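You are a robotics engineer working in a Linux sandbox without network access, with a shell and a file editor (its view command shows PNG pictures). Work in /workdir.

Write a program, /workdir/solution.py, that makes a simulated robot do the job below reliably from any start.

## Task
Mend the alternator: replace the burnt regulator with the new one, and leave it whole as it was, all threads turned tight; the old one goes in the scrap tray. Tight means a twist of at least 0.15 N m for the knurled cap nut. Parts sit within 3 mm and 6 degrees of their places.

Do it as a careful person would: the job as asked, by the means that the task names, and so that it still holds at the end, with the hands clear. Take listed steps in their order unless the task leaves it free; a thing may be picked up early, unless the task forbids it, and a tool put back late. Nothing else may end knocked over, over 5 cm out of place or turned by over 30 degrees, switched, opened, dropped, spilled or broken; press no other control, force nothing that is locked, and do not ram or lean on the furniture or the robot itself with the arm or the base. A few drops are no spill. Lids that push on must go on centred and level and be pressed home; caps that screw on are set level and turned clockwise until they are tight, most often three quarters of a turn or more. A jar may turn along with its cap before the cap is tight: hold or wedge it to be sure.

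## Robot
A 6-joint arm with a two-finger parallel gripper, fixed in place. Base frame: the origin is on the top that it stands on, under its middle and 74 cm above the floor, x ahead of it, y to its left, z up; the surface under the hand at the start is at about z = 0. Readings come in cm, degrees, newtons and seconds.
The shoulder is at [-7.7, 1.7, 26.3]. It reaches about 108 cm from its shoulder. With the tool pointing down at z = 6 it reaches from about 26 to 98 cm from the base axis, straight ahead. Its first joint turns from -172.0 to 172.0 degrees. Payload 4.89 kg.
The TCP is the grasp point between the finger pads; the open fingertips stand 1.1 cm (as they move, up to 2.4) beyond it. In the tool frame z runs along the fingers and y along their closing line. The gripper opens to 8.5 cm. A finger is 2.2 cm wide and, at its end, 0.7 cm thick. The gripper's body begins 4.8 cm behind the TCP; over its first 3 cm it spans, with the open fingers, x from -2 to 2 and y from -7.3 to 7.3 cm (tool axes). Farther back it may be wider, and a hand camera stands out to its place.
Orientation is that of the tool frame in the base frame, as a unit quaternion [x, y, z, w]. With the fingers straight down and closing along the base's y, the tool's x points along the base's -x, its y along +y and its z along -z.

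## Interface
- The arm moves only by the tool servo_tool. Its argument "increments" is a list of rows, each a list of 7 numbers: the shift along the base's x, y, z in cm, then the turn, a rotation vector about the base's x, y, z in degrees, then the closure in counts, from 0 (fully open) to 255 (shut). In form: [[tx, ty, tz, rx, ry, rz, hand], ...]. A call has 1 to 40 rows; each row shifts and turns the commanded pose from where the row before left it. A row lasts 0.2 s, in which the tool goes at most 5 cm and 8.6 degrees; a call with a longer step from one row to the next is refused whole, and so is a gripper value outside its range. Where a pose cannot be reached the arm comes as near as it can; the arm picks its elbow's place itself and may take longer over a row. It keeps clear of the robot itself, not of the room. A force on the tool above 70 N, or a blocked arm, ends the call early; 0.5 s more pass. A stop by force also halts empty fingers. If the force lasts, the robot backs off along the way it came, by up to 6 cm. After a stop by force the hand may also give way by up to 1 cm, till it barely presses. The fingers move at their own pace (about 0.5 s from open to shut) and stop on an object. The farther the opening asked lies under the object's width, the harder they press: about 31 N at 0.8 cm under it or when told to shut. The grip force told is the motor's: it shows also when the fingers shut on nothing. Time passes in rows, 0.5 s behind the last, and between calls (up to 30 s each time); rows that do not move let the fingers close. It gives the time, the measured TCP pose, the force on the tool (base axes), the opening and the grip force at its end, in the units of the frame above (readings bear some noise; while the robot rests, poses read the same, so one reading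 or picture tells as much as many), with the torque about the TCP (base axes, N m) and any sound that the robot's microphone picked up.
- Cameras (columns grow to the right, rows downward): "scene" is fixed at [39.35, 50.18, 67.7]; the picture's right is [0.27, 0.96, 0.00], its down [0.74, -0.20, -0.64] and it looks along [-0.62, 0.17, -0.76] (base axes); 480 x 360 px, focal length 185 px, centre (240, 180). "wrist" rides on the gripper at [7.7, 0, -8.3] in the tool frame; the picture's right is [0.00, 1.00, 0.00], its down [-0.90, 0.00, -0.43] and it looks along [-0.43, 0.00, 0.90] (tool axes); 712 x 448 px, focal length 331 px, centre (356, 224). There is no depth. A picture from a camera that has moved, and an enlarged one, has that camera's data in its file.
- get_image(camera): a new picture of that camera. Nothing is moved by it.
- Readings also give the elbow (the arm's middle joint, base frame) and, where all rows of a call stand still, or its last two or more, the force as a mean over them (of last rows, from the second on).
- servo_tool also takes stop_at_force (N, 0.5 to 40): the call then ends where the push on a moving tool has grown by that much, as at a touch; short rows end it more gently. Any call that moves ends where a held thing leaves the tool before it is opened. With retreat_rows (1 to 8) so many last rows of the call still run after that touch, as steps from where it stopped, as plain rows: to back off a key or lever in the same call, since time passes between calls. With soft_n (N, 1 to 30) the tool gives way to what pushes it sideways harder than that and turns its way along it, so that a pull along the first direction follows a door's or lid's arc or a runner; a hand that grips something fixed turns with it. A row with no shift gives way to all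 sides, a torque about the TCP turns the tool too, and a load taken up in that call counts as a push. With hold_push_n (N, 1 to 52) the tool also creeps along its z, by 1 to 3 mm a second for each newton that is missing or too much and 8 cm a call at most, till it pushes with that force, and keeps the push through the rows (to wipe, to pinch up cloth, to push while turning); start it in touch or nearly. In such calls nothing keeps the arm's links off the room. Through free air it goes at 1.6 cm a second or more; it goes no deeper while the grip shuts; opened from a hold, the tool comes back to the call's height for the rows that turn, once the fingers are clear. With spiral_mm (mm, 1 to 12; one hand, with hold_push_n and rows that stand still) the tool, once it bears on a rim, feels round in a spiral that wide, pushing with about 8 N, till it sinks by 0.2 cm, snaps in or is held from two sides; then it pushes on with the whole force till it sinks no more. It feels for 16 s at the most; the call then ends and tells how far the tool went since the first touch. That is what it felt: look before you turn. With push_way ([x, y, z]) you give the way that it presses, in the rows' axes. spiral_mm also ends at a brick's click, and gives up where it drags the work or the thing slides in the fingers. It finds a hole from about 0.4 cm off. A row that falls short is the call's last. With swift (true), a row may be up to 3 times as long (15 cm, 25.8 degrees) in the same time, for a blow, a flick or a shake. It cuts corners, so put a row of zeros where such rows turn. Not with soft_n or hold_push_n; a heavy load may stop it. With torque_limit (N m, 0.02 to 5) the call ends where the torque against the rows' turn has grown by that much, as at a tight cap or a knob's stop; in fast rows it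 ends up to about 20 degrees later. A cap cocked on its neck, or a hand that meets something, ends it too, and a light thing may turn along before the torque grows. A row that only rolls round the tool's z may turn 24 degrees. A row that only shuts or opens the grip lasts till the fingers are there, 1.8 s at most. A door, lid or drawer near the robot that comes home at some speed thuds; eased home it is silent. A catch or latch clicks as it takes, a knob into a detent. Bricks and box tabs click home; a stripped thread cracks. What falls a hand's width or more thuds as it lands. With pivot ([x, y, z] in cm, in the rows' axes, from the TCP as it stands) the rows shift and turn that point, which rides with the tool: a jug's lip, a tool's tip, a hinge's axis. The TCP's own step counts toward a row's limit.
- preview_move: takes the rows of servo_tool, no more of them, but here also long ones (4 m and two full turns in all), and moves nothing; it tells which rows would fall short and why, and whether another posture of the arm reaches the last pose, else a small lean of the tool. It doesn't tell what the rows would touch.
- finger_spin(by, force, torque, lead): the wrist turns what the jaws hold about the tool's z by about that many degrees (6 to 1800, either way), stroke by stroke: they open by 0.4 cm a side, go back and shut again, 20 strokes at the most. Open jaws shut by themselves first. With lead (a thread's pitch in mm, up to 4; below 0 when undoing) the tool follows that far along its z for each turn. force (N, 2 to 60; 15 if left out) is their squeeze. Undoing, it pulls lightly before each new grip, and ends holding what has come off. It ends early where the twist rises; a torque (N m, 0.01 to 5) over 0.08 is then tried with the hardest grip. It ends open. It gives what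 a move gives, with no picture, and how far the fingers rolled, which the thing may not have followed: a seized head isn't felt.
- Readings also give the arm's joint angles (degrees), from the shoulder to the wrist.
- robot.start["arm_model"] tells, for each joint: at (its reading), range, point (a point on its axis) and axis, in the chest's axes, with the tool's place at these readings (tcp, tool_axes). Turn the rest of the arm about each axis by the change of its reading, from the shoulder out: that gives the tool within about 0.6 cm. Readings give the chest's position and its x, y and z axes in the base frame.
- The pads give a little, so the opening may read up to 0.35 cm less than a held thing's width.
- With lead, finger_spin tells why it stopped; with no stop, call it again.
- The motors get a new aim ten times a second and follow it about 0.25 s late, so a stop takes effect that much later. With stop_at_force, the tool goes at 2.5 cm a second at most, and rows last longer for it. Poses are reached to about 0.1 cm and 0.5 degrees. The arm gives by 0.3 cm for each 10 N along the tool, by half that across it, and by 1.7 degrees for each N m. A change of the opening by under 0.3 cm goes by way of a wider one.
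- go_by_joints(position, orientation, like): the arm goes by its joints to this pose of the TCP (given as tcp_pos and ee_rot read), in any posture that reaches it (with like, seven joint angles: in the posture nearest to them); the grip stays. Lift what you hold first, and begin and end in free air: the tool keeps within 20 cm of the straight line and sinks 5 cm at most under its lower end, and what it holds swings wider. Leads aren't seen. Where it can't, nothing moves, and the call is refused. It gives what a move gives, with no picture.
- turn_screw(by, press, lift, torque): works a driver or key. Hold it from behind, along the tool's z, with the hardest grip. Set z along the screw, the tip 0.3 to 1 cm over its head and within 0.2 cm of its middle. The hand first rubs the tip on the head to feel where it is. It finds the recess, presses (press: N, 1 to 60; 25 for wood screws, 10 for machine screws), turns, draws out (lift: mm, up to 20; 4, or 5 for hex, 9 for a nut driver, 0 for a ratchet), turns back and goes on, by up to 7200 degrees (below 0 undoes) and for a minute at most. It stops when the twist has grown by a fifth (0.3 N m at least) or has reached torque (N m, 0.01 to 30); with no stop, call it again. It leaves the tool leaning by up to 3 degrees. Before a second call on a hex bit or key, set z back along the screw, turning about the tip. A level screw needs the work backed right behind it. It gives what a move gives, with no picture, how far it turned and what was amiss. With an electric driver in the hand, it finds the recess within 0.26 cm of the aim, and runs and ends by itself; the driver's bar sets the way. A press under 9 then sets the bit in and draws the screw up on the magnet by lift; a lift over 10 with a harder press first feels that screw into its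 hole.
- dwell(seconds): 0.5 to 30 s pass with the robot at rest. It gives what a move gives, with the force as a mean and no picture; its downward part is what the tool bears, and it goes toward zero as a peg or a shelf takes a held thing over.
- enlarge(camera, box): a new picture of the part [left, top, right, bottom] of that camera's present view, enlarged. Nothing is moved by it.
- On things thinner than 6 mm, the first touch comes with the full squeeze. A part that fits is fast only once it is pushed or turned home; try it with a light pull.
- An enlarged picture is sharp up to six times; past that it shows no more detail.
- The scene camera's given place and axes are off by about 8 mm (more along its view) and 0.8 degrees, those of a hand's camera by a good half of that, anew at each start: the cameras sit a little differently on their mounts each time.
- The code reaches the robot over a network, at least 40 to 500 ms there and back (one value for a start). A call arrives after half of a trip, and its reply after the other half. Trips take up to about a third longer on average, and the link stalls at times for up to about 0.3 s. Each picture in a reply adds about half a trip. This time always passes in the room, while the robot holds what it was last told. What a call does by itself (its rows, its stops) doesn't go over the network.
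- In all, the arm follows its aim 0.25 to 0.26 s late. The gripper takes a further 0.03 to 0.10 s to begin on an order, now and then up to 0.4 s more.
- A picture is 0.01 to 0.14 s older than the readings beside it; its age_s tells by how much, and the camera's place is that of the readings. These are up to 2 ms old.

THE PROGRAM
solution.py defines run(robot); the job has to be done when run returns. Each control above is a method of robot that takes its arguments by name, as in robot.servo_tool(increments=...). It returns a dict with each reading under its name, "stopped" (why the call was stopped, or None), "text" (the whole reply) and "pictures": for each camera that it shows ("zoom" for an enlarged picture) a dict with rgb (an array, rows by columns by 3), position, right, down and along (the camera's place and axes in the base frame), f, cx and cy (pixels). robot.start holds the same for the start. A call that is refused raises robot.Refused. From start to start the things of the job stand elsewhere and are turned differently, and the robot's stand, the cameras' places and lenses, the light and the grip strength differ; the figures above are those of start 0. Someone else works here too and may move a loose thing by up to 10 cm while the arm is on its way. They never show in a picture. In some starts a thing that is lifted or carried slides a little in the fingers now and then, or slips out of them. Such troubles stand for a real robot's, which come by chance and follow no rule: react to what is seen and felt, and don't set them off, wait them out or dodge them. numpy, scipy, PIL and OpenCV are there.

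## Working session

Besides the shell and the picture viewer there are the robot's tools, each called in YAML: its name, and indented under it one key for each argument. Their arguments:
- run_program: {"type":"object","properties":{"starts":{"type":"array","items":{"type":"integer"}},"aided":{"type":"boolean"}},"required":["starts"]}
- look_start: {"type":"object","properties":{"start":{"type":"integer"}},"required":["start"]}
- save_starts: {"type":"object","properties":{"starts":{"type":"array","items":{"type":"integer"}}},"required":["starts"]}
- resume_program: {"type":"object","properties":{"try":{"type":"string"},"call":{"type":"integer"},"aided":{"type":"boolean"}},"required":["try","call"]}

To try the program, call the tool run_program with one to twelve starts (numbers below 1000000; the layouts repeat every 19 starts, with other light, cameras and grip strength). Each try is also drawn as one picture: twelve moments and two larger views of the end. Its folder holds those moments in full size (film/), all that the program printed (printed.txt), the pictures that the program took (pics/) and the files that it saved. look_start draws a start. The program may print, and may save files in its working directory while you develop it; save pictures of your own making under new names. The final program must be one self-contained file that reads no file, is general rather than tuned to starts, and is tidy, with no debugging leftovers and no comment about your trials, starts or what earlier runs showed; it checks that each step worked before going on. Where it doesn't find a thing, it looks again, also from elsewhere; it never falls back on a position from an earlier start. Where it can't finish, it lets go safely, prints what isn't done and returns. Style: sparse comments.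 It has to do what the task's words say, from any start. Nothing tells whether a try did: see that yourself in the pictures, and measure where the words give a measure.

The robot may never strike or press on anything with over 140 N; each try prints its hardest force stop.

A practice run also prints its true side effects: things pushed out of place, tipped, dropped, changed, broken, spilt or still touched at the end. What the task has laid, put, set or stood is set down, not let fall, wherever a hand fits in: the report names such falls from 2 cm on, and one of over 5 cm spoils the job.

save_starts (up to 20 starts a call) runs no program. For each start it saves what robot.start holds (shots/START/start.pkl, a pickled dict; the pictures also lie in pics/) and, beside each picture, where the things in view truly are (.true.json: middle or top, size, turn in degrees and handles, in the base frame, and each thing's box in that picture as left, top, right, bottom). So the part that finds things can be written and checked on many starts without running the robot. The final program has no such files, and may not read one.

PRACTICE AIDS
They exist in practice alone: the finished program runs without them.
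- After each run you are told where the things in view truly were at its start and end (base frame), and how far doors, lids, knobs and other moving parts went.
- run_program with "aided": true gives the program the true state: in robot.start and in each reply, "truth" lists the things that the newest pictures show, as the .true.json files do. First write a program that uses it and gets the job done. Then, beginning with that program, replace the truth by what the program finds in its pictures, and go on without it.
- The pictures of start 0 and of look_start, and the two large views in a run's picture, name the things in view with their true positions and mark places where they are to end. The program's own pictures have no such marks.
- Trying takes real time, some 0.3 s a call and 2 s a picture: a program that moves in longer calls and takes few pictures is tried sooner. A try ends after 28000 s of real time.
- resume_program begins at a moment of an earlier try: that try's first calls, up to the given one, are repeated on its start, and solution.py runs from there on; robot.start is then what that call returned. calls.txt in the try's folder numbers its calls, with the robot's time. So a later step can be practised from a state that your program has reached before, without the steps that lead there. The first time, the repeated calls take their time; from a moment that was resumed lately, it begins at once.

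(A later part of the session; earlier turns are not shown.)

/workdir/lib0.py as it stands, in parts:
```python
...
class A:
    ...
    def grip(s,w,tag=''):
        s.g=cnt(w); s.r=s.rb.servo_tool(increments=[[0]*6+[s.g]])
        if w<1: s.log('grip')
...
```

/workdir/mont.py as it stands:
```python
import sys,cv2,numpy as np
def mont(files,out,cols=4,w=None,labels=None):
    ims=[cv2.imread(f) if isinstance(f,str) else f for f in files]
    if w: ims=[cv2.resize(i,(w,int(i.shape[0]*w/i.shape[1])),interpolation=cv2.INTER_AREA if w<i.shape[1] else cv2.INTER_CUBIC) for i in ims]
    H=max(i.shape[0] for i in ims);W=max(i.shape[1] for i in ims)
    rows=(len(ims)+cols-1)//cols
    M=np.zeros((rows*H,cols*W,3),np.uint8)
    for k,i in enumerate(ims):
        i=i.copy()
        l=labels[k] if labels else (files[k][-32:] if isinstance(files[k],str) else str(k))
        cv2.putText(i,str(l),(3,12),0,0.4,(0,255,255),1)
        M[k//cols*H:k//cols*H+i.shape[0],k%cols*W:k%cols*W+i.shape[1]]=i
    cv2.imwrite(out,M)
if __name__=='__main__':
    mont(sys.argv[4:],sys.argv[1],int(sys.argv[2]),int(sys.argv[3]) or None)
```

run_program:
  starts: [0,4,5,6,12,18]
  aided: true

```text
start 0: the program ran to its end; ended at 40 s after 32 calls; force stops 0; side effects: none; picture: runs/010_start0/film.png
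truly, at the start (base frame, cm): regulator middle [32.4, 59.9, 1.1], turned 71.0 degrees; alternator cover middle [21.5, 52.0, 13.7], turned 90.0 degrees; knurled cap nut middle [21.5, 47.8, 14.9], turned 90.0 degrees; knurled cap nut middle [21.5, 56.2, 14.9], turned 90.0 degrees; alt scrap top [23.9, 83.6, 0.4], turned 69.0 degrees
truly, at the end (base frame, cm): regulator middle [32.4, 59.9, 1.1], turned 71.0 degrees; alt scrap top [23.9, 83.6, 0.4], turned 69.0 degrees; scrap tray middle [23.9, 83.6, 1.4], turned 69.0 degrees; leaflet middle [1.9, 86.7, 13.3], turned 99.0 degrees

start 4: the program ran to its end; ended at 56 s after 33 calls; force stops 0; side effects: none; picture: runs/010_start4/film.png
truly, at the start (base frame, cm): regulator middle [26.7, -65.2, 1.1], turned -154.0 degrees; alternator cover middle [23.5, -52.0, 13.7], turned -90.0 degrees; knurled cap nut middle [23.5, -47.8, 14.9], turned -90.0 degrees; knurled cap nut middle [23.5, -56.2, 14.9], turned -90.0 degrees; alt scrap top [13.6, -81.2, 0.4], turned -78.0 degrees
truly, at the end (base frame, cm): regulator middle [18.4, -69.3, 1.1], turned -155.0 degrees; alternator cover middle [23.5, -52.0, 13.7], turned -90.0 degrees; knurled cap nut middle [23.5, -47.8, 14.9], turned -90.0 degrees; alt scrap top [13.6, -81.2, 0.4], turned -78.0 degrees; scrap tray middle [13.6, -81.2, 1.4], turned -78.0 degrees; leaflet middle [53.2, -79.2, 13.3], turned -96.0 degrees

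start 5: the program ran to its end; ended at 47 s after 33 calls; force stops 0; side effects: none; picture: runs/010_start5/film.png
truly, at the start (base frame, cm): regulator middle [35.2, 74.8, 1.1], turned -155.0 degrees; alternator cover middle [21.5, 52.0, 13.7], turned 90.0 degrees; knurled cap nut middle [21.5, 47.8, 14.9], turned 90.0 degrees; knurled cap nut middle [21.5, 56.2, 14.9], turned 90.0 degrees; alt scrap top [23.6, 77.2, 0.4], turned 74.0 degrees; work gloves middle [-19.4, 36.2, 1.3], turned 82.0 degrees; leaflet middle [0.3, 78.3, 13.3], turned 90.0 degrees
truly, at the end (base frame, cm): regulator middle [35.2, 74.8, 1.1], turned -155.0 degrees; alternator cover middle [21.5, 52.0, 13.7], turned 90.0 degrees; knurled cap nut middle [21.5, 47.8, 14.9], turned 90.0 degrees; knurled cap nut middle [21.5, 56.2, 14.9], turned 90.0 degrees; alt scrap top [23.6, 77.2, 0.4], turned 74.0 degrees; scrap tray middle [23.6, 77.2, 1.4], turned 74.0 degrees; leaflet middle [0.3, 78.3, 13.3], turned 90.0 degrees

start 6: the program ran to its end; ended at 39 s after 33 calls; force stops 0; side effects: none; picture: runs/010_start6/film.png
truly, at the start (base frame, cm): regulator middle [50.1, -27.5, 1.1], turned -144.0 degrees; alternator cover middle [37.0, -21.5, 13.7], turned 0.0 degrees; knurled cap nut middle [32.8, -21.5, 14.9], turned 0.0 degrees; knurled cap nut middle [41.2, -21.5, 14.9], turned 0.0 degrees; alt scrap top [56.6, -15.8, 0.4], turned -33.0 degrees; leaflet middle [59.5, 12.6, 13.3], turned 6.0 degrees; scrap tray middle [56.6, -15.8, 1.4], turned -33.0 degrees
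truly, at the end (base frame, cm): regulator middle [50.1, -27.5, 1.1], turned -144.0 degrees; alternator cover middle [37.0, -21.5, 13.7], turned 0.0 degrees; alt scrap top [56.6, -15.8, 0.4], turned -33.0 degrees; scrap tray middle [56.6, -15.8, 1.4], turned -33.0 degrees; leaflet middle [59.5, 12.6, 13.3], turned 6.0 degrees
 10.0 [40.89, -21.43, 19.75] [124.9   0.2  -0.3] F [-0.3, -0.8, 0.2] Tz -0.02 w 8.51 0.0 q7 -175.4 ['out of reach, approached as far as the arm can: row 6 (row 6: joint 6 at its end (1 is at the shoulder); short by 0.5 cm and 5.0 degrees)']

start 12: the program ran to its end; ended at 43 s after 33 calls; force stops 0; side effects: none; picture: runs/010_start12/film.png
truly, at the start (base frame, cm): regulator middle [53.5, 29.3, 1.1], turned -73.0 degrees; alternator cover middle [41.4, 18.0, 13.7], turned 45.0 degrees; knurled cap nut middle [38.4, 15.1, 14.9], turned 45.0 degrees; knurled cap nut middle [44.3, 21.0, 14.9], turned 45.0 degrees; alt scrap top [68.3, 37.0, 0.4], turned 83.0 degrees; leaflet middle [43.1, 63.3, 13.3], turned 36.0 degrees
truly, at the end (base frame, cm): regulator middle [53.5, 29.3, 1.1], turned -73.0 degrees; alternator cover middle [41.4, 18.0, 13.7], turned 45.0 degrees; knurled cap nut middle [38.4, 15.1, 14.9], turned 45.0 degrees; knurled cap nut middle [44.3, 21.0, 14.9], turned 45.0 degrees; alt scrap top [68.3, 37.0, 0.4], turned 83.0 degrees; scrap tray middle [68.3, 37.0, 1.4], turned 83.0 degrees; leaflet middle [43.1, 63.3, 13.3], turned 36.0 degrees

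start 18: the program ran to its end; ended at 58 s after 33 calls; force stops 0; side effects: none; picture: runs/010_start18/film.png
truly, at the start (base frame, cm): regulator middle [24.3, 70.3, 1.1], turned -46.0 degrees; alternator cover middle [16.5, 47.0, 13.7], turned 90.0 degrees; knurled cap nut middle [16.5, 42.8, 14.9], turned 90.0 degrees; knurled cap nut middle [16.5, 51.2, 14.9], turned 90.0 degrees; alt scrap top [11.8, 64.7, 0.4], turned -127.0 degrees; leaflet middle [-13.0, 77.2, 13.3], turned 88.0 degrees; scrap tray middle [11.8, 64.7, 1.4], turned -127.0 degrees
truly, at the end (base frame, cm): regulator middle [24.3, 70.3, 1.1], turned -46.0 degrees; alternator cover middle [16.5, 47.0, 13.7], turned 90.0 degrees; knurled cap nut middle [16.5, 42.8, 14.9], turned 90.0 degrees; knurled cap nut middle [16.5, 51.2, 14.9], turned 90.0 degrees; alt scrap top [11.8, 64.7, 0.4], turned -127.0 degrees; scrap tray middle [11.8, 64.7, 1.4], turned -127.0 degrees; leaflet middle [-13.0, 77.2, 13.3], turned 88.0 degrees
```

```bash
cd /workdir; ls runs; cat runs/01*/printed.txt | cut -c1-250
```

```text
002_start3
003_start3
004_start3
005_start3
006_start3
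007_start3
008_start3
009_start3
010_start0
010_start12
010_start18
010_start4
010_start5
010_start6
 10.0 [40.89, -21.43, 19.75] [124.9   0.2  -0.3] F [-0.3, -0.8, 0.2] Tz -0.02 w 8.51 0.0 q7 -175.4 ['out of reach, approached as far as the arm can: row 6 (row 6: joint 6 at its end (1 is at the shoulder); short by 0.5 cm and 5.0 degrees)']
```

```bash
cd /workdir; cat > ld.py <<'E'
import pickle,numpy as np,cv2
np.set_printoptions(suppress=True,precision=3,linewidth=170)
def ld(run,n):
    r=pickle.load(open(f'runs/{run}/r{n:03d}.pkl','rb')); p=list(r['pictures'].values())[0]; p['pose']=r['pose']; p['truth']=r.get('truth'); return p
def bgr(p): return np.ascontiguousarray(p['rgb'][...,::-1])
E
python3 - <<'E'
from ld import *
from mont import mont
L=[('010_start12',1),('010_start12',2),('010_start12',5),('010_start12',7),('010_start5',7),('010_start18',7),('010_start5',11),('010_start18',12),('010_start12',15)]
mont([bgr(ld(*l)) for l in L],'tmp/a.png',3,600,labels=L)
E
```

```text
(no output)
```

View /workdir/tmp/a.png

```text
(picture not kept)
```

```bash
cd /workdir; ls; cat > cal_test.py <<'E'
from ld import *
from scipy.spatial.transform import Rotation as Rot
from scipy.optimize import least_squares
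from scipy import ndimage as ndi
TH=np.arange(48)*2*np.pi/48; DIRS=np.c_[np.cos(TH),np.sin(TH)]
def proj(cam,P):
    pos,R,f,c=cam; q=(P-pos)@R; return q[:,:2]/q[:,2:]*f+c
def ring(r,z,n=72):
    t=np.arange(n)*2*np.pi/n; return np.c_[r*np.cos(t),r*np.sin(t),np.full(n,z)]
def cam_rep(p): return (np.array(p['position']),np.array([p['right'],p['down'],p['along']]).T,p['f'],np.array([p['cx'],p['cy']]))
MR=Rot.from_euler('zyx',[90,-25.48,0],degrees=True).as_matrix(); MP=np.array([7.7,0,-8.31])
def cam_tcp(p):
    R=Rot.from_quat(p['pose']['ee_rot']).as_matrix()
    return (p['pose']['tcp_pos']+R@MP,R@MR,p['f'],np.array([p['cx'],p['cy']]))
def outline(p,uv):
    im=p['rgb'].astype(np.float32); red=im[...,0]-np.maximum(im[...,1],im[...,2])
    m=(red>0.33*im[...,0])&(red>20)
    lab,n=ndi.label(m); best=None
    for i in range(1,n+1):
        yy,xx=np.nonzero(lab==i)
        if len(xx)<150: continue
        d=np.hypot(xx.mean()-uv[0],yy.mean()-uv[1])
        if d<45*p['f']/331 and (best is None or d<best[0]): best=(d,i,xx,yy)
    if best is None: return None
    _,i,xx,yy=best
    if xx.min()<3 or yy.min()<3 or xx.max()>708 or yy.max()>444: return None
    c=np.array([xx.mean(),yy.mean()]); T=np.arange(180)*2*np.pi/180; D=np.c_[np.cos(T),np.sin(T)]
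    rr=np.arange(0,np.hypot(xx-c[0],yy-c[1]).max()+6,0.25)
    X=(c[0]+D[:,:1]*rr).astype(np.float32);Y=(c[1]+D[:,1:]*rr).astype(np.float32)
    M=cv2.remap((lab==i).astype(np.float32),X,Y,cv2.INTER_LINEAR); Rd=cv2.remap(red,X,Y,cv2.INTER_LINEAR)
    out=[]
    for k in range(180):
        e=np.nonzero(M[k]>0.5)[0].max(); a=max(e-12,0);b=min(e+12,len(rr)-1)
        g=np.maximum(-np.diff(Rd[k,a:b+1]),0)**2; out.append(c+0.5+D[k]*((rr[a:b]+.125)@g/g.sum()))
    return np.array(out)
data={}
for s in (0,4,5,6,12,18):
    obs=[]
    t=[t for t in ld(f'010_start{s}',1)['truth'] if 'cover' in t['name']][0]; c=np.array(t['centre'][:2]); y=np.radians(t['yaw'])
    for n in (1,3,4,5,6,7,8,9,10):
        p=ld(f'010_start{s}',n)
        for sg in (-1,1):
            P=np.array([[*(c+sg*4.2*np.array([np.cos(y),np.sin(y)])),14.9]])
            uv=proj(cam_rep(p),P)[0]
            if n!=7 and uv[1]>265 and abs(uv[0]-356)>85: continue
            o=outline(p,uv)
            if o is not None: obs.append((p,sg,(o@DIRS.T).max(0),n))
    data[s]=(c,y,obs)
for name,cf in (('rep',cam_rep),('tcp',cam_tcp)):
  for s,(c,y,obs) in data.items():
    def res(x):
        out=[]
        M=np.r_[ring(x[9],14.1),ring(x[9],x[10]),ring(0.95,15.7)]
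        for p,sg,h,n in obs:
            pos,R,f,cc=cf(p); cam=(pos+R@x[:3],R@Rot.from_rotvec(x[3:6],degrees=True).as_matrix(),f,cc)
            P=M+[x[6]+sg*4.2*np.cos(x[8]),x[7]+sg*4.2*np.sin(x[8]),0]
            out.append(((proj(cam,P)@DIRS.T).max(0)-h)*331.4/f)
        return np.concatenate(out)
    r=least_squares(res,[0,0,0,0,0,0,*c,y,1.1,15.55],loss='soft_l1',f_scale=0.5)
    e=r.fun.reshape(-1,48); sh=e@DIRS/24
    print(name,s,len(obs),'cam',r.x[:6],'alt',r.x[6:8]-c,np.degrees(r.x[8]-y).round(2),r.x[9:],'rms',e.std().round(2),'shift rms',np.sqrt((sh**2).sum(1).mean()).round(2))
E
python3 cal_test.py
```

```text
ld.py
lib0.py
mont.py
pics
runs
shots
solution.py
start0
tab.py
tmp
rep 0 16 cam [-0.142  0.456  0.949 -0.002 -0.11   0.293] alt [-0.066 -0.008] 0.17 [ 1.087 15.584] rms 0.79 shift rms 0.68
rep 4 16 cam [-0.391 -0.331  0.534 -0.472 -0.256  0.268] alt [-0.006 -0.071] -0.01 [ 1.09  15.583] rms 0.54 shift rms 0.34
rep 5 16 cam [ 0.697 -0.05  -0.062  0.049  0.656 -0.226] alt [0.027 0.064] 0.03 [ 1.098 15.552] rms 0.44 shift rms 0.31
rep 6 16 cam [ 0.136  0.408  0.005 -0.619 -0.409 -0.122] alt [-0.08 -0.04] -0.2 [ 1.088 15.567] rms 0.51 shift rms 0.45
rep 12 16 cam [-0.409  0.182  0.775 -0.14   0.058  0.308] alt [-0.043  0.117] 0.05 [ 1.092 15.578] rms 0.83 shift rms 0.71
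rep 18 16 cam [-0.169 -0.332  0.154 -0.371  0.015 -0.459] alt [0.093 0.026] -0.06 [ 1.092 15.57 ] rms 0.36 shift rms 0.22
tcp 0 16 cam [-0.106  0.515  0.946  0.13  -0.186  0.255] alt [ 0.019 -0.007] 0.05 [ 1.088 15.581] rms 0.79 shift rms 0.69
tcp 4 16 cam [-0.339 -0.332  0.553 -0.504 -0.412  0.397] alt [0.021 0.006] -0.2 [ 1.091 15.57 ] rms 0.6 shift rms 0.51
tcp 5 16 cam [ 0.721 -0.084 -0.051 -0.077  0.532 -0.218] alt [ 0.012 -0.002] -0.02 [ 1.097 15.551] rms 0.62 shift rms 0.7
tcp 6 16 cam [ 0.026  0.464 -0.031 -0.536 -0.136 -0.263] alt [-0.005 -0.   ] 0.06 [ 1.087 15.572] rms 0.49 shift rms 0.39
tcp 12 16 cam [-0.398  0.225  0.759 -0.044  0.056  0.189] alt [-0.036  0.025] 0.07 [ 1.092 15.574] rms 0.88 shift rms 0.82
tcp 18 16 cam [-0.165 -0.289  0.121 -0.303  0.058 -0.513] alt [ 0.    -0.023] -0.1 [ 1.092 15.578] rms 0.43 shift rms 0.39
```

```bash
cd /workdir; python3 - <<'E'
s=open('cal_test.py').read()
s=s[:s.index("for name,cf in")]+'''
def proj2(cam,P,fs,k1):
    pos,R,f,c=cam; q=(P-pos)@R; q=q[:,:2]/q[:,2:]; return q*(1+fs+k1*(q**2).sum(1,keepdims=True))*f+c
for name,cf,use in (('tcp',cam_tcp,(1,0)),('tcp',cam_tcp,(0,1)),('tcp',cam_tcp,(1,1)),('rep',cam_rep,(1,1))):
  for s,(c,y,obs) in data.items():
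    def res(x):
        out=[]
        M=np.r_[ring(x[9],14.1),ring(x[9],x[10]),ring(0.95,15.7)]
        for p,sg,h,n in obs:
            pos,R,f,cc=cf(p); cam=(pos+R@x[:3],R@Rot.from_rotvec(x[3:6],degrees=True).as_matrix(),f,cc)
            P=M+[x[6]+sg*4.2*np.cos(x[8]),x[7]+sg*4.2*np.sin(x[8]),0]
            out.append(((proj2(cam,P,x[11]*use[0],x[12]*use[1])@DIRS.T).max(0)-h)*331.4/f)
        return np.concatenate(out)
    r=least_squares(res,[0,0,0,0,0,0,*c,y,1.1,15.55,0,0],loss='soft_l1',f_scale=0.5)
    e=r.fun.reshape(-1,48); sh=e@DIRS/24
    print(name,s,'cam',r.x[:6],'alt',r.x[6:8]-c,np.degrees(r.x[8]-y).round(2),r.x[9:],'rms',e.std().round(2),'shift',np.sqrt((sh**2).sum(1).mean()).round(2))
'''
open('cal_test2.py','w').write(s)
E
python3 cal_test2.py
```

```text
tcp 0 cam [-0.104  0.501  1.084  0.084 -0.193  0.259] alt [ 0.02  -0.007] 0.05 [ 1.088 15.572 -0.008  0.   ] rms 0.78 shift 0.68
tcp 4 cam [-0.334 -0.341  0.715 -0.544 -0.432  0.407] alt [0.021 0.005] -0.21 [ 1.091 15.561 -0.009  0.   ] rms 0.59 shift 0.51
tcp 5 cam [ 0.719 -0.09   0.05  -0.098  0.538 -0.219] alt [ 0.011 -0.002] -0.02 [ 1.097 15.546 -0.005  0.   ] rms 0.62 shift 0.7
tcp 6 cam [ 0.031  0.448  0.157 -0.593 -0.15  -0.248] alt [-0.005 -0.   ] 0.05 [ 1.088 15.561 -0.01   0.   ] rms 0.47 shift 0.38
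tcp 12 cam [-0.395  0.217  0.869 -0.072  0.047  0.195] alt [-0.036  0.024] 0.06 [ 1.092 15.567 -0.006  0.   ] rms 0.87 shift 0.81
tcp 18 cam [-0.161 -0.303  0.378 -0.362  0.047 -0.508] alt [ 0.001 -0.023] -0.11 [ 1.092 15.566 -0.014  0.   ] rms 0.41 shift 0.39
tcp 0 cam [-0.109  0.519  0.987  0.157 -0.175  0.243] alt [ 0.019 -0.007] 0.06 [ 1.089 15.568  0.17  -0.012] rms 0.8 shift 0.68
tcp 4 cam [-0.342 -0.324  0.589 -0.474 -0.405  0.393] alt [0.021 0.006] -0.19 [ 1.091 15.562 -0.38  -0.01 ] rms 0.59 shift 0.51
tcp 5 cam [ 0.719 -0.079 -0.026 -0.057  0.54  -0.219] alt [ 0.011 -0.003] -0.03 [ 1.097 15.543 -0.012 -0.006] rms 0.62 shift 0.7
tcp 6 cam [ 0.027  0.468  0.017 -0.511 -0.138 -0.261] alt [-0.006  0.   ] 0.06 [ 1.089 15.557 -0.164 -0.016] rms 0.49 shift 0.39
tcp 12 cam [-0.402  0.233  0.821  0.001  0.069  0.174] alt [-0.036  0.024] 0.08 [ 1.094 15.551 -0.    -0.017] rms 0.88 shift 0.81
tcp 18 cam [-0.171 -0.268  0.205 -0.225  0.077 -0.532] alt [ 0.001 -0.024] -0.09 [ 1.093 15.559 -0.202 -0.024] rms 0.4 shift 0.37
tcp 0 cam [-0.108  0.508  1.069  0.118 -0.182  0.249] alt [ 0.02  -0.007] 0.05 [ 1.089 15.565 -0.005 -0.009] rms 0.79 shift 0.67
tcp 4 cam [-0.337 -0.335  0.709 -0.517 -0.423  0.402] alt [0.021 0.005] -0.2 [ 1.091 15.557 -0.007 -0.007] rms 0.59 shift 0.52
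tcp 5 cam [ 0.718 -0.085  0.048 -0.079  0.542 -0.22 ] alt [ 0.011 -0.003] -0.03 [ 1.097 15.541 -0.004 -0.005] rms 0.62 shift 0.7
tcp 6 cam [ 0.03   0.454  0.148 -0.566 -0.148 -0.249] alt [-0.006  0.   ] 0.05 [ 1.089 15.554 -0.008 -0.009] rms 0.48 shift 0.38
tcp 12 cam [-0.4    0.229  0.856 -0.013  0.064  0.177] alt [-0.036  0.024] 0.08 [ 1.094 15.55  -0.002 -0.016] rms 0.88 shift 0.8
tcp 18 cam [-0.168 -0.282  0.349 -0.278  0.069 -0.524] alt [ 0.001 -0.023] -0.1 [ 1.093 15.554 -0.009 -0.019] rms 0.4 shift 0.37
rep 0 cam [-0.139  0.451  1.101 -0.011 -0.119  0.303] alt [-0.066 -0.008] 0.16 [ 1.089 15.566 -0.006 -0.011] rms 0.79 shift 0.65
rep 4 cam [-0.391 -0.325  0.685 -0.448 -0.257  0.263] alt [-0.007 -0.07 ] -0.0 [ 1.091 15.563 -0.006 -0.014] rms 0.52 shift 0.33
rep 5 cam [ 0.695 -0.043  0.051  0.09   0.666 -0.219] alt [0.026 0.063] 0.01 [ 1.1   15.523 -0.002 -0.02 ] rms 0.42 shift 0.32
rep 6 cam [ 0.134  0.389  0.236 -0.684 -0.407 -0.116] alt [-0.08 -0.04] -0.21 [ 1.089 15.547 -0.012 -0.003] rms 0.49 shift 0.43
rep 12 cam [-0.409  0.178  0.973 -0.145  0.06   0.301] alt [-0.043  0.117] 0.06 [ 1.093 15.553 -0.008 -0.013] rms 0.82 shift 0.67
rep 18 cam [-0.167 -0.339  0.333 -0.395  0.01  -0.453] alt [0.093 0.025] -0.07 [ 1.093 15.555 -0.009 -0.004] rms 0.35 shift 0.23
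```

```bash
cd /workdir; python3 - <<'E'
s=open('cal_test.py').read()
s=s[:s.index("for name,cf in")]+'''
for s in (18,5,0):
  c,y,obs=data[s]; S={}
  for name,cf in (('tcp',cam_tcp),('rep',cam_rep)):
    def res(x):
        out=[]
        M=np.r_[ring(1.09,14.1),ring(1.09,15.57),ring(0.95,15.7)]
        for p,sg,h,n in obs:
            pos,R,f,cc=cf(p); cam=(pos+R@x[:3],R@Rot.from_rotvec(x[3:6],degrees=True).as_matrix(),f,cc)
            P=M+[x[6]+sg*4.2*np.cos(x[8]),x[7]+sg*4.2*np.sin(x[8]),0]
            out.append(((proj(cam,P)@DIRS.T).max(0)-h)*331.4/f)
        return np.concatenate(out)
    r=least_squares(res,[0,0,0,0,0,0,*c,y],loss='cauchy',f_scale=0.5)
    e=r.fun.reshape(-1,48); S[name]=(e@DIRS/24,e.std(1))
  for k,(p,sg,h,n) in enumerate(obs):
    a=cam_rep(p); Rt=a[1]@MR.T; t=a[0]-Rt@MP
    print(s,n,sg,'dp',t-p['pose']['tcp_pos'],'dR',(Rot.from_matrix(Rt)*Rot.from_quat(p['pose']['ee_rot']).inv()).as_rotvec(degrees=True).round(2),'tcp',S['tcp'][0][k].round(2),'rep',S['rep'][0][k].round(2),S['rep'][1][k].round(2))
'''
open('cal_test2.py','w').write(s)
E
python3 cal_test2.py
```

```text
18 1 -1 dp [0.019 0.068 0.009] dR [-0.09 -0.22 -0.19] tcp [ 0.08 -0.29] rep [-0.07 -0.19] 0.34
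18 1 1 dp [0.019 0.068 0.009] dR [-0.09 -0.22 -0.19] tcp [-0.65  0.06] rep [-0.22  0.25] 0.34
18 3 -1 dp [ 0.058  0.054 -0.009] dR [-0.05 -0.07  0.03] tcp [-0.41  0.13] rep [-0.12  0.01] 0.44
18 3 1 dp [ 0.058  0.054 -0.009] dR [-0.05 -0.07  0.03] tcp [-0.13  0.14] rep [-0.04  0.19] 0.34
18 4 -1 dp [ 0.061  0.027 -0.002] dR [ 0.05 -0.1   0.12] tcp [-0.28 -0.16] rep [-0.01  0.01] 0.31
18 4 1 dp [ 0.061  0.027 -0.002] dR [ 0.05 -0.1   0.12] tcp [ 0.18 -0.02] rep [0.04 0.06] 0.29
18 5 1 dp [ 0.064  0.014 -0.021] dR [ 0.03 -0.07 -0.06] tcp [-0.2  -0.12] rep [-0.04  0.04] 0.27
18 6 -1 dp [0.073 0.044 0.033] dR [ 0.01 -0.05  0.25] tcp [-0.   -0.32] rep [-0.03 -0.05] 0.27
18 6 1 dp [0.073 0.044 0.033] dR [ 0.01 -0.05  0.25] tcp [0.21 0.06] rep [-0.15  0.06] 0.25
18 7 -1 dp [0.07  0.044 0.023] dR [ 0.02 -0.04  0.27] tcp [-0.06 -0.42] rep [-0.19 -0.02] 0.18
18 8 -1 dp [0.129 0.069 0.03 ] dR [ 0.05 -0.08  0.09] tcp [0.13 0.4 ] rep [-0.1  -0.15] 0.29
18 8 1 dp [0.129 0.069 0.03 ] dR [ 0.05 -0.08  0.09] tcp [0.06 0.58] rep [ 0.02 -0.11] 0.26
18 9 -1 dp [0.086 0.052 0.054] dR [ 0.   -0.03  0.1 ] tcp [-0.18  0.26] rep [0.39 0.01] 0.35
18 9 1 dp [0.086 0.052 0.054] dR [ 0.   -0.03  0.1 ] tcp [-0.14  0.07] rep [0.27 0.09] 0.4
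18 10 -1 dp [ 0.07   0.064 -0.02 ] dR [ 0.1  -0.07  0.19] tcp [ 0.3  -0.56] rep [-0.09 -0.41] 0.41
18 10 1 dp [ 0.07   0.064 -0.02 ] dR [ 0.1  -0.07  0.19] tcp [ 0.46 -0.26] rep [ 0.28 -0.05] 0.33
5 1 -1 dp [0.031 0.081 0.009] dR [ 0.05 -0.42  0.  ] tcp [-1.03 -0.09] rep [ 0.5  -0.13] 0.53
5 1 1 dp [0.031 0.081 0.009] dR [ 0.05 -0.42  0.  ] tcp [-1.02  0.03] rep [ 0.23 -0.02] 0.32
5 3 -1 dp [-0.035  0.05   0.023] dR [-0.19 -0.01  0.04] tcp [ 0.89 -0.01] rep [-0.56 -0.32] 0.62
5 3 1 dp [-0.035  0.05   0.023] dR [-0.19 -0.01  0.04] tcp [1.32 0.14] rep [-0.07 -0.14] 0.28
5 4 -1 dp [0.004 0.065 0.035] dR [ 0.13 -0.01 -0.03] tcp [-0.2   0.59] rep [-0.27  0.15] 0.46
5 4 1 dp [0.004 0.065 0.035] dR [ 0.13 -0.01 -0.03] tcp [-0.48  0.69] rep [-0.21  0.19] 0.4
5 5 1 dp [0.02  0.07  0.009] dR [ 0.08  0.02 -0.28] tcp [ 0.41 -0.07] rep [0.3  0.03] 0.46
5 6 -1 dp [0.039 0.073 0.005] dR [0.04 0.03 0.05] tcp [-0.33 -0.04] rep [-0.09 -0.31] 0.36
5 6 1 dp [0.039 0.073 0.005] dR [0.04 0.03 0.05] tcp [0.14 0.02] rep [ 0.09 -0.02] 0.27
5 7 -1 dp [0.042 0.073 0.003] dR [0.03 0.03 0.1 ] tcp [-0.29 -0.07] rep [-0.01 -0.3 ] 0.25
5 8 -1 dp [-0.016  0.07  -0.025] dR [-0.    0.04 -0.11] tcp [ 0.08 -0.8 ] rep [-0.23  0.24] 0.34
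5 8 1 dp [-0.016  0.07  -0.025] dR [-0.    0.04 -0.11] tcp [ 0.45 -0.44] rep [0.17 0.23] 0.37
5 9 -1 dp [ 0.028  0.038 -0.028] dR [-0.02  0.06  0.08] tcp [ 0.7  -0.14] rep [0.06 0.03] 0.4
5 9 1 dp [ 0.028  0.038 -0.028] dR [-0.02  0.06  0.08] tcp [0.16 0.1 ] rep [ 0.04 -0.27] 0.34
5 10 -1 dp [0.013 0.043 0.014] dR [-0.07 -0.04 -0.22] tcp [-0.19 -0.37] rep [ 0.03 -0.03] 0.4
5 10 1 dp [0.013 0.043 0.014] dR [-0.07 -0.04 -0.22] tcp [0.09 0.08] rep [0.19 0.08] 0.22
0 1 -1 dp [-0.078 -0.004  0.016] dR [-0.05 -0.1   0.08] tcp [-0.49 -0.1 ] rep [-0.02  0.05] 0.3
0 1 1 dp [-0.078 -0.004  0.016] dR [-0.05 -0.1   0.08] tcp [-0.49  0.12] rep [-0.02  0.18] 0.23
0 3 -1 dp [-0.088 -0.007 -0.01 ] dR [-0.01  0.03  0.01] tcp [-0.37  0.1 ] rep [-0.42 -0.2 ] 0.48
0 3 1 dp [-0.088 -0.007 -0.01 ] dR [-0.01  0.03  0.01] tcp [0.15 0.  ] rep [-0.02 -0.02] 0.25
0 4 -1 dp [-0.091 -0.024  0.052] dR [ 0.08 -0.06  0.07] tcp [ 0.15 -0.02] rep [-0.07 -0.07] 0.27
0 4 1 dp [-0.091 -0.024  0.052] dR [ 0.08 -0.06  0.07] tcp [ 0.08 -0.09] rep [0.42 0.03] 0.41
0 5 1 dp [-0.13  -0.012  0.019] dR [-0.02  0.01 -0.06] tcp [-0.43  0.15] rep [ 0.34 -0.18] 0.37
0 6 -1 dp [-0.099 -0.005  0.017] dR [-0.01  0.    0.18] tcp [ 0.11 -0.16] rep [-0.06  0.33] 0.33
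0 6 1 dp [-0.099 -0.005  0.017] dR [-0.01  0.    0.18] tcp [-0.64  2.47] rep [-0.93  2.42] 2.62
0 7 -1 dp [-0.098  0.011  0.014] dR [-0.03  0.    0.24] tcp [ 0.05 -0.17] rep [-0.07  0.04] 0.14
0 8 -1 dp [-0.058  0.012  0.016] dR [ 0.04 -0.09  0.1 ] tcp [0.03 0.08] rep [-0.07 -0.16] 0.28
0 8 1 dp [-0.058  0.012  0.016] dR [ 0.04 -0.09  0.1 ] tcp [-0.08  0.31] rep [-0.16 -0.16] 0.36
0 9 -1 dp [-0.057 -0.026 -0.006] dR [0.07 0.01 0.1 ] tcp [ 0.25 -0.19] rep [ 0.14 -0.02] 0.32
0 9 1 dp [-0.057 -0.026 -0.006] dR [0.07 0.01 0.1 ] tcp [-0.06 -0.01] rep [-0.15  0.01] 0.34
0 10 -1 dp [-0.065  0.031  0.032] dR [-0.06  0.1  -0.03] tcp [ 0.23 -0.59] rep [ 0.07 -0.43] 0.54
0 10 1 dp [-0.065  0.031  0.032] dR [-0.06  0.1  -0.03] tcp [0.3  0.01] rep [ 0.03 -0.14] 0.28
```

```bash
cd /workdir; tail -2 runs/009_start3/calls.txt; cat lib0.py > solution.py; cat >> solution.py <<'E'
def run(robot):
    a=A(robot,0)
    for rows in ([[0,0,10,0,0,0,150]],[[0,0,10,0,0,0,150],[-12.5,-12,0,0,0,0,150]],[[0,0,10,0,0,0,150],[0,80,0,0,0,0,150]]):
        r=robot.preview_move(increments=rows); print({k:v for k,v in r.items() if k not in('truth',)})
    a.grip(0)
    def nut():
        return [(t['yaw'],t['centre'][2]) for t in robot.get_image(camera='wrist')['truth'] if 'nut' in t['name'] and t['centre'][2]>10]
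    for i in range(14):
        r=robot.servo_tool(increments=[[0,0,0,0,0,-1.0 if i<6 else -4,255]]*2+[[0]*6+[255]]*2)
        print(i,r['joint angles'][6],r['ft_torque'],r['gripper_width'],r.get('heard'),r.get('mean force'),nut())
    print(r['text'])
E
```

```text
180 761.2 s finger_spin
181 761.6 s enlarge
```

resume_program:
  try: "009_start3"
  call: 180
  aided: true

```text
start 3: the program ran to its end; ended at 832 s after 32 calls; force stops 0; side effects: alt nut0 is still touched; picture: runs/011_start3/film.png
truly, at the start (base frame, cm): regulator middle [13.2, 61.4, 1.1], turned 52.0 degrees; alternator cover middle [16.5, 47.0, 13.7], turned 90.0 degrees; knurled cap nut middle [16.5, 42.8, 14.9], turned 90.0 degrees; knurled cap nut middle [16.5, 51.2, 14.9], turned 90.0 degrees; alt scrap top [27.4, 73.1, 0.4], turned 59.0 degrees
truly, at the end (base frame, cm): alternator cover middle [17.3, 46.6, 14.8], turned 66.0 degrees; knurled cap nut middle [17.1, 42.6, 16.1], turned 165.0 degrees; knurled cap nut middle [29.9, 42.1, 0.8], turned 92.0 degrees; burnt regulator middle [27.1, 73.4, 1.5], turned 59.0 degrees; alt scrap top [27.4, 73.1, 0.4], turned 59.0 degrees; scrap tray middle [27.4, 73.1, 1.4], turned 59.0 degrees
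 "would fall short: row 2 (row 2: the arm would meet the robot's body; short by 7.6 cm and 0.0 degrees; no clear posture reaches the last pose from here; it does with the tool turned by [0.0, -15.0, 0.0] degrees about the base axes)", 'would fall short': "row 2 (row 2: the arm would meet the robot's body; short by 7.6 cm and 0.0 degrees; no clear posture reaches the last pose from here; it does with the tool turned by [0.0, -15.0, 0.0] degrees about the base axes)", 'pictures': {}}
{'stopped': None, 'text': 'would fall short: row 2 (row 2: joint 3 at its end (1 is at the shoulder); short by 35.6 cm and 0.0 degrees; no clear posture reaches the last pose from here)', 'would fall short': 'row 2 (row 2: joint 3 at its end (1 is at the shoulder); short by 35.6 cm and 0.0 degrees; no clear posture reaches the last pose from here)', 'pictures': {}}
grip 803.5 [16.52, 42.9, 18.06] [-90.8  -0.2  -1.6] F [0.2, -0.9, 1.1] Tz -0.01 w 2.17 30.7 q7 149.9 ['mean force: [0.01, 0.06, 0.77]']
0 151.7 [-0.03, 0.0, -0.02] 2.17 None [0.03, -0.35, 2.8] [(-169.0, 16.1)]
1 153.8 [0.0, -0.04, 0.01] 2.17 None [0.26, 0.36, 2.88] [(-171.0, 16.1)]
2 156.1 [0.01, -0.03, -0.01] 2.17 None [0.07, 0.22, 0.41] [(-174.0, 16.1)]
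3 158.0 [-0.06, -0.01, 0.02] 2.17 None [0.01, -0.28, 2.58] [(-176.0, 16.1)]
4 159.9 [-0.03, 0.02, 0.02] 2.17 None [0.24, 0.24, 2.97] [(-177.0, 16.1)]
5 162.0 [-0.07, 0.01, 0.01] 2.17 None [0.04, -0.28, 3.08] [(-180.0, 16.1)]
6 169.5 [-0.02, -0.03, 0.02] 2.17 None [0.23, -0.12, 3.09] [(173.0, 16.1)]
7 175.2 [-0.02, 0.0, -0.03] 2.17 None [-0.42, -0.01, 0.69] [(167.0, 16.1)]
8 175.4 [-0.01, 0.01, 0.02] 2.17 None None [(166.0, 16.1)]
9 175.3 [-0.03, 0.07, -0.01] 2.17 None None [(166.0, 16.1)]
10 175.4 [-0.01, 0.02, -0.01] 2.17 None None [(166.0, 16.1)]
11 175.4 [-0.02, 0.01, 0.03] 2.17 None None [(166.0, 16.1)]
12 175.5 [-0.01, -0.01, 0.0] 2.17 None None [(165.0, 16.1)]
13 175.3 [0.0, 0.01, 0.01] 2.17 None None [(165.0, 16.1)]
time: 831.4
tcp_pos: [17.04, 42.54, 18.06]
ee_rot: [0.858, 0.514, -0.014, 0.0]
wrist_force: [0.6, -0.4, 1.6]
ft_torque: [0.0, 0.01, 0.01]
gripper_width: 2.17
grip_force: 30.8
joint angles: [57.3, 4.3, 0.0, 127.5, 130.4, 89.3, 175.3]
elbow: [6.99, 2.99, 68.37]
out of reach, approached as far as the arm can: row 1 (row 1: joint 6 at its end (1 is at the shoulder); short by 0.1 cm and 4.0 degrees)
joints allow a turn about the tool's z of: [0.0, -350.0]
chest position: [0.01, 0.0, 26.31]
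chest axes: [[1.0, 0.0, 0.0], [0.0, 1.0, 0.0], [0.0, 0.0, 1.0]]
```

```bash
cd /workdir; mkdir -p src; cat > src/p1.py <<'E'
"""Replace the burnt regulator of an alternator. Lengths in cm, angles in degrees, poses as 4x4 matrices."""
from functools import cached_property
from itertools import combinations, product

import cv2
import numpy as np
from numpy.linalg import inv, norm
from scipy import ndimage
from scipy.optimize import least_squares
from scipy.spatial.transform import Rotation

X, Y, Z = np.eye(3)


class Trouble(Exception):
    """A step did not work."""


class Dropped(Trouble):
    """The held part has left the fingers."""


# ---------------------------------------------------------------- geometry

def shift(x, y, z):
    T = np.eye(4)
    T[:3, 3] = x, y, z
    return T


def turn(rotvec):
    T = np.eye(4)
    T[:3, :3] = cv2.Rodrigues(np.radians(np.asarray(rotvec, float)))[0]
    return T


def flat(x, y, z, yaw=0.0):
    return shift(x, y, z) @ turn(yaw * Z)


def pointing_down(x, y, z, yaw):
    return flat(x, y, z, yaw) @ turn(180 * Y)


def nudge(six):
    return shift(*six[:3]) @ turn(six[3:])


def raised(T, by):
    return shift(0, 0, by) @ T


def moved_to(T, point):
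    return shift(*(point - T[:3, 3])) @ T


def apply(T, points):
    return np.asarray(points, float) @ T[:3, :3].T + T[:3, 3]


def rotvec_of(T):
    return Rotation.from_matrix(T[:3, :3]).as_rotvec(degrees=True)


def blend(A, B, share):
    return moved_to(turn(share * rotvec_of(B @ inv(A))) @ A, A[:3, 3] + share * (B[:3, 3] - A[:3, 3]))


def gap(A, B):
    return norm(A[:3, 3] - B[:3, 3])


def unit(v):
    return v / np.maximum(norm(v, axis=-1, keepdims=True), 1e-9)


def bearing(v):
    return np.degrees(np.arctan2(v[1], v[0]))


def heading(angle):
    return np.array([np.cos(np.radians(angle)), np.sin(np.radians(angle))])


def wrap(angle):
    return (angle + 180) % 360 - 180


def between(a, b):
    return np.degrees(np.arctan2(norm(np.cross(a, b)), np.dot(a, b)))


def swing(a, b):
    """The shortest turn that takes direction a to direction b."""
    return turn(between(a, b) * unit(np.cross(a, b)))


def tilt_of(T):
    return between(T[:3, 2], Z)


def ring(radius, z, centre=(0, 0), n=72):
    return np.c_[centre + radius * heading(np.arange(n) * 360 / n).T, np.full(n, z)]


def corners(xs, ys, zs):
    return np.array(list(product(xs, ys, zs)), float)


def rounded(half_x, half_y, radius, z):
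    arc = ring(radius, z, n=24) @ turn(7.5 * Z)[:3, :3]
    return arc + np.sign(arc) * [half_x - radius, half_y - radius, 0]

E
python3 - <<'E'
from ld import *
from mont import mont
import glob,json
def table(im):
    im=im.astype(np.float32); R,G,B=im[...,0],im[...,1],im[...,2]
    m=(G>1.06*R)&(G>1.04*B)&(G<1.7*R)&(G<1.7*B)&(G>40)
    q=im[m]/G[m][:,None]
    return np.percentile(q,[5,50,95],axis=0)[:,[0,2]].T.ravel().round(2),np.percentile(G[m],[2,50,98]),m.mean().round(2)
for s in (0,4,5,6,9,12,16,18):
    d=pickle.load(open(f'shots/{s}/start.pkl','rb'))
    print(s,*table(d['pictures']['wrist']['rgb']),'|',*table(d['pictures']['scene']['rgb']))
for n in (1,2,6,7,11,12,14,15): print(n,*table(ld('010_start18',n)['rgb']))
def at(p,pts):
    im=cv2.blur(p['rgb'],(5,5)); return {k:im[y,x].tolist() for k,(x,y) in pts.items()}
print(at(ld('005_start3',8),dict(table=(150,150),burnt=(310,205),burnt2=(380,230),label=(340,218),tray=(630,170),trayrim=(590,120),cover=(130,20),alu=(260,190),reg=(560,85),nut=(236,265),plate=(270,15),diode=(290,82),finger=(150,350),floor=(350,410))))
print(at(ld('007_start3',3),dict(table=(150,150),a=(356,150),b=(340,160),c=(320,130))))
cv2.imwrite('tmp/a.png',np.hstack([bgr(ld('007_start3',3)),bgr(ld('009_start3',2))]))
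E
```

```text
0 [0.77 0.82 0.86 0.79 0.83 0.86] [ 50. 153. 192.] 0.55 | [0.77 0.81 0.88 0.78 0.81 0.86] [ 51. 146. 196.] 0.35
4 [0.79 0.82 0.88 0.74 0.77 0.81] [ 64. 127. 162.] 0.55 | [0.79 0.82 0.88 0.76 0.78 0.84] [ 68. 121. 163.] 0.34
5 [0.74 0.85 0.9  0.72 0.79 0.82] [ 43. 100. 146.] 0.55 | [0.82 0.86 0.91 0.75 0.81 0.83] [ 51. 146. 194.] 0.29
6 [0.81 0.84 0.88 0.81 0.83 0.87] [ 68. 120. 140.] 0.37 | [0.77 0.81 0.86 0.81 0.84 0.87] [ 52. 108. 139.] 0.2
9 [0.75 0.81 0.84 0.8  0.83 0.86] [ 81. 130. 172.] 0.46 | [0.69 0.82 0.88 0.67 0.81 0.86] [ 53. 113. 167.] 0.34
12 [0.84 0.89 0.93 0.67 0.75 0.79] [ 46. 135. 167.] 0.44 | [0.79 0.82 0.87 0.74 0.77 0.79] [46. 74. 84.] 0.09
16 [0.69 0.84 0.88 0.64 0.79 0.82] [ 77. 160. 207.] 0.43 | [0.81 0.85 0.91 0.76 0.8  0.85] [ 72. 141. 179.] 0.21
18 [0.77 0.8  0.85 0.81 0.86 0.88] [ 63. 119. 149.] 0.61 | [0.75 0.78 0.84 0.81 0.84 0.89] [ 49. 125. 159.] 0.36
1 [0.76 0.79 0.84 0.82 0.85 0.88] [ 64. 106. 143.] 0.57
2 [0.76 0.79 0.84 0.82 0.85 0.88] [ 57. 105. 134.] 0.49
6 [0.76 0.8  0.83 0.83 0.86 0.89] [ 66. 112. 148.] 0.67
7 [0.79 0.89 0.94 0.84 0.91 0.96] [ 56.  79. 179.] 0.2
11 [0.76 0.79 0.83 0.82 0.85 0.88] [ 54. 113. 140.] 0.6
12 [0.76 0.78 0.82 0.84 0.86 0.9 ] [ 48. 104. 139.] 0.64
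14 [0.74 0.79 0.85 0.85 0.89 0.91] [ 59. 104. 145.] 0.82
15 [0.74 0.78 0.84 0.87 0.9  0.93] [ 64. 115. 158.] 0.79
{'table': [146, 168, 141], 'burnt': [81, 58, 44], 'burnt2': [65, 50, 42], 'label': [83, 72, 62], 'tray': [47, 53, 40], 'trayrim': [100, 127, 101], 'cover': [57, 55, 53], 'alu': [168, 160, 149], 'reg': [134, 137, 144], 'nut': [218, 92, 83], 'plate': [143, 112, 53], 'diode': [181, 106, 68], 'finger': [73, 77, 73], 'floor': [142, 117, 88]}
{'table': [123, 153, 121], 'a': [102, 94, 83], 'b': [75, 56, 45], 'c': [107, 100, 88]}
```

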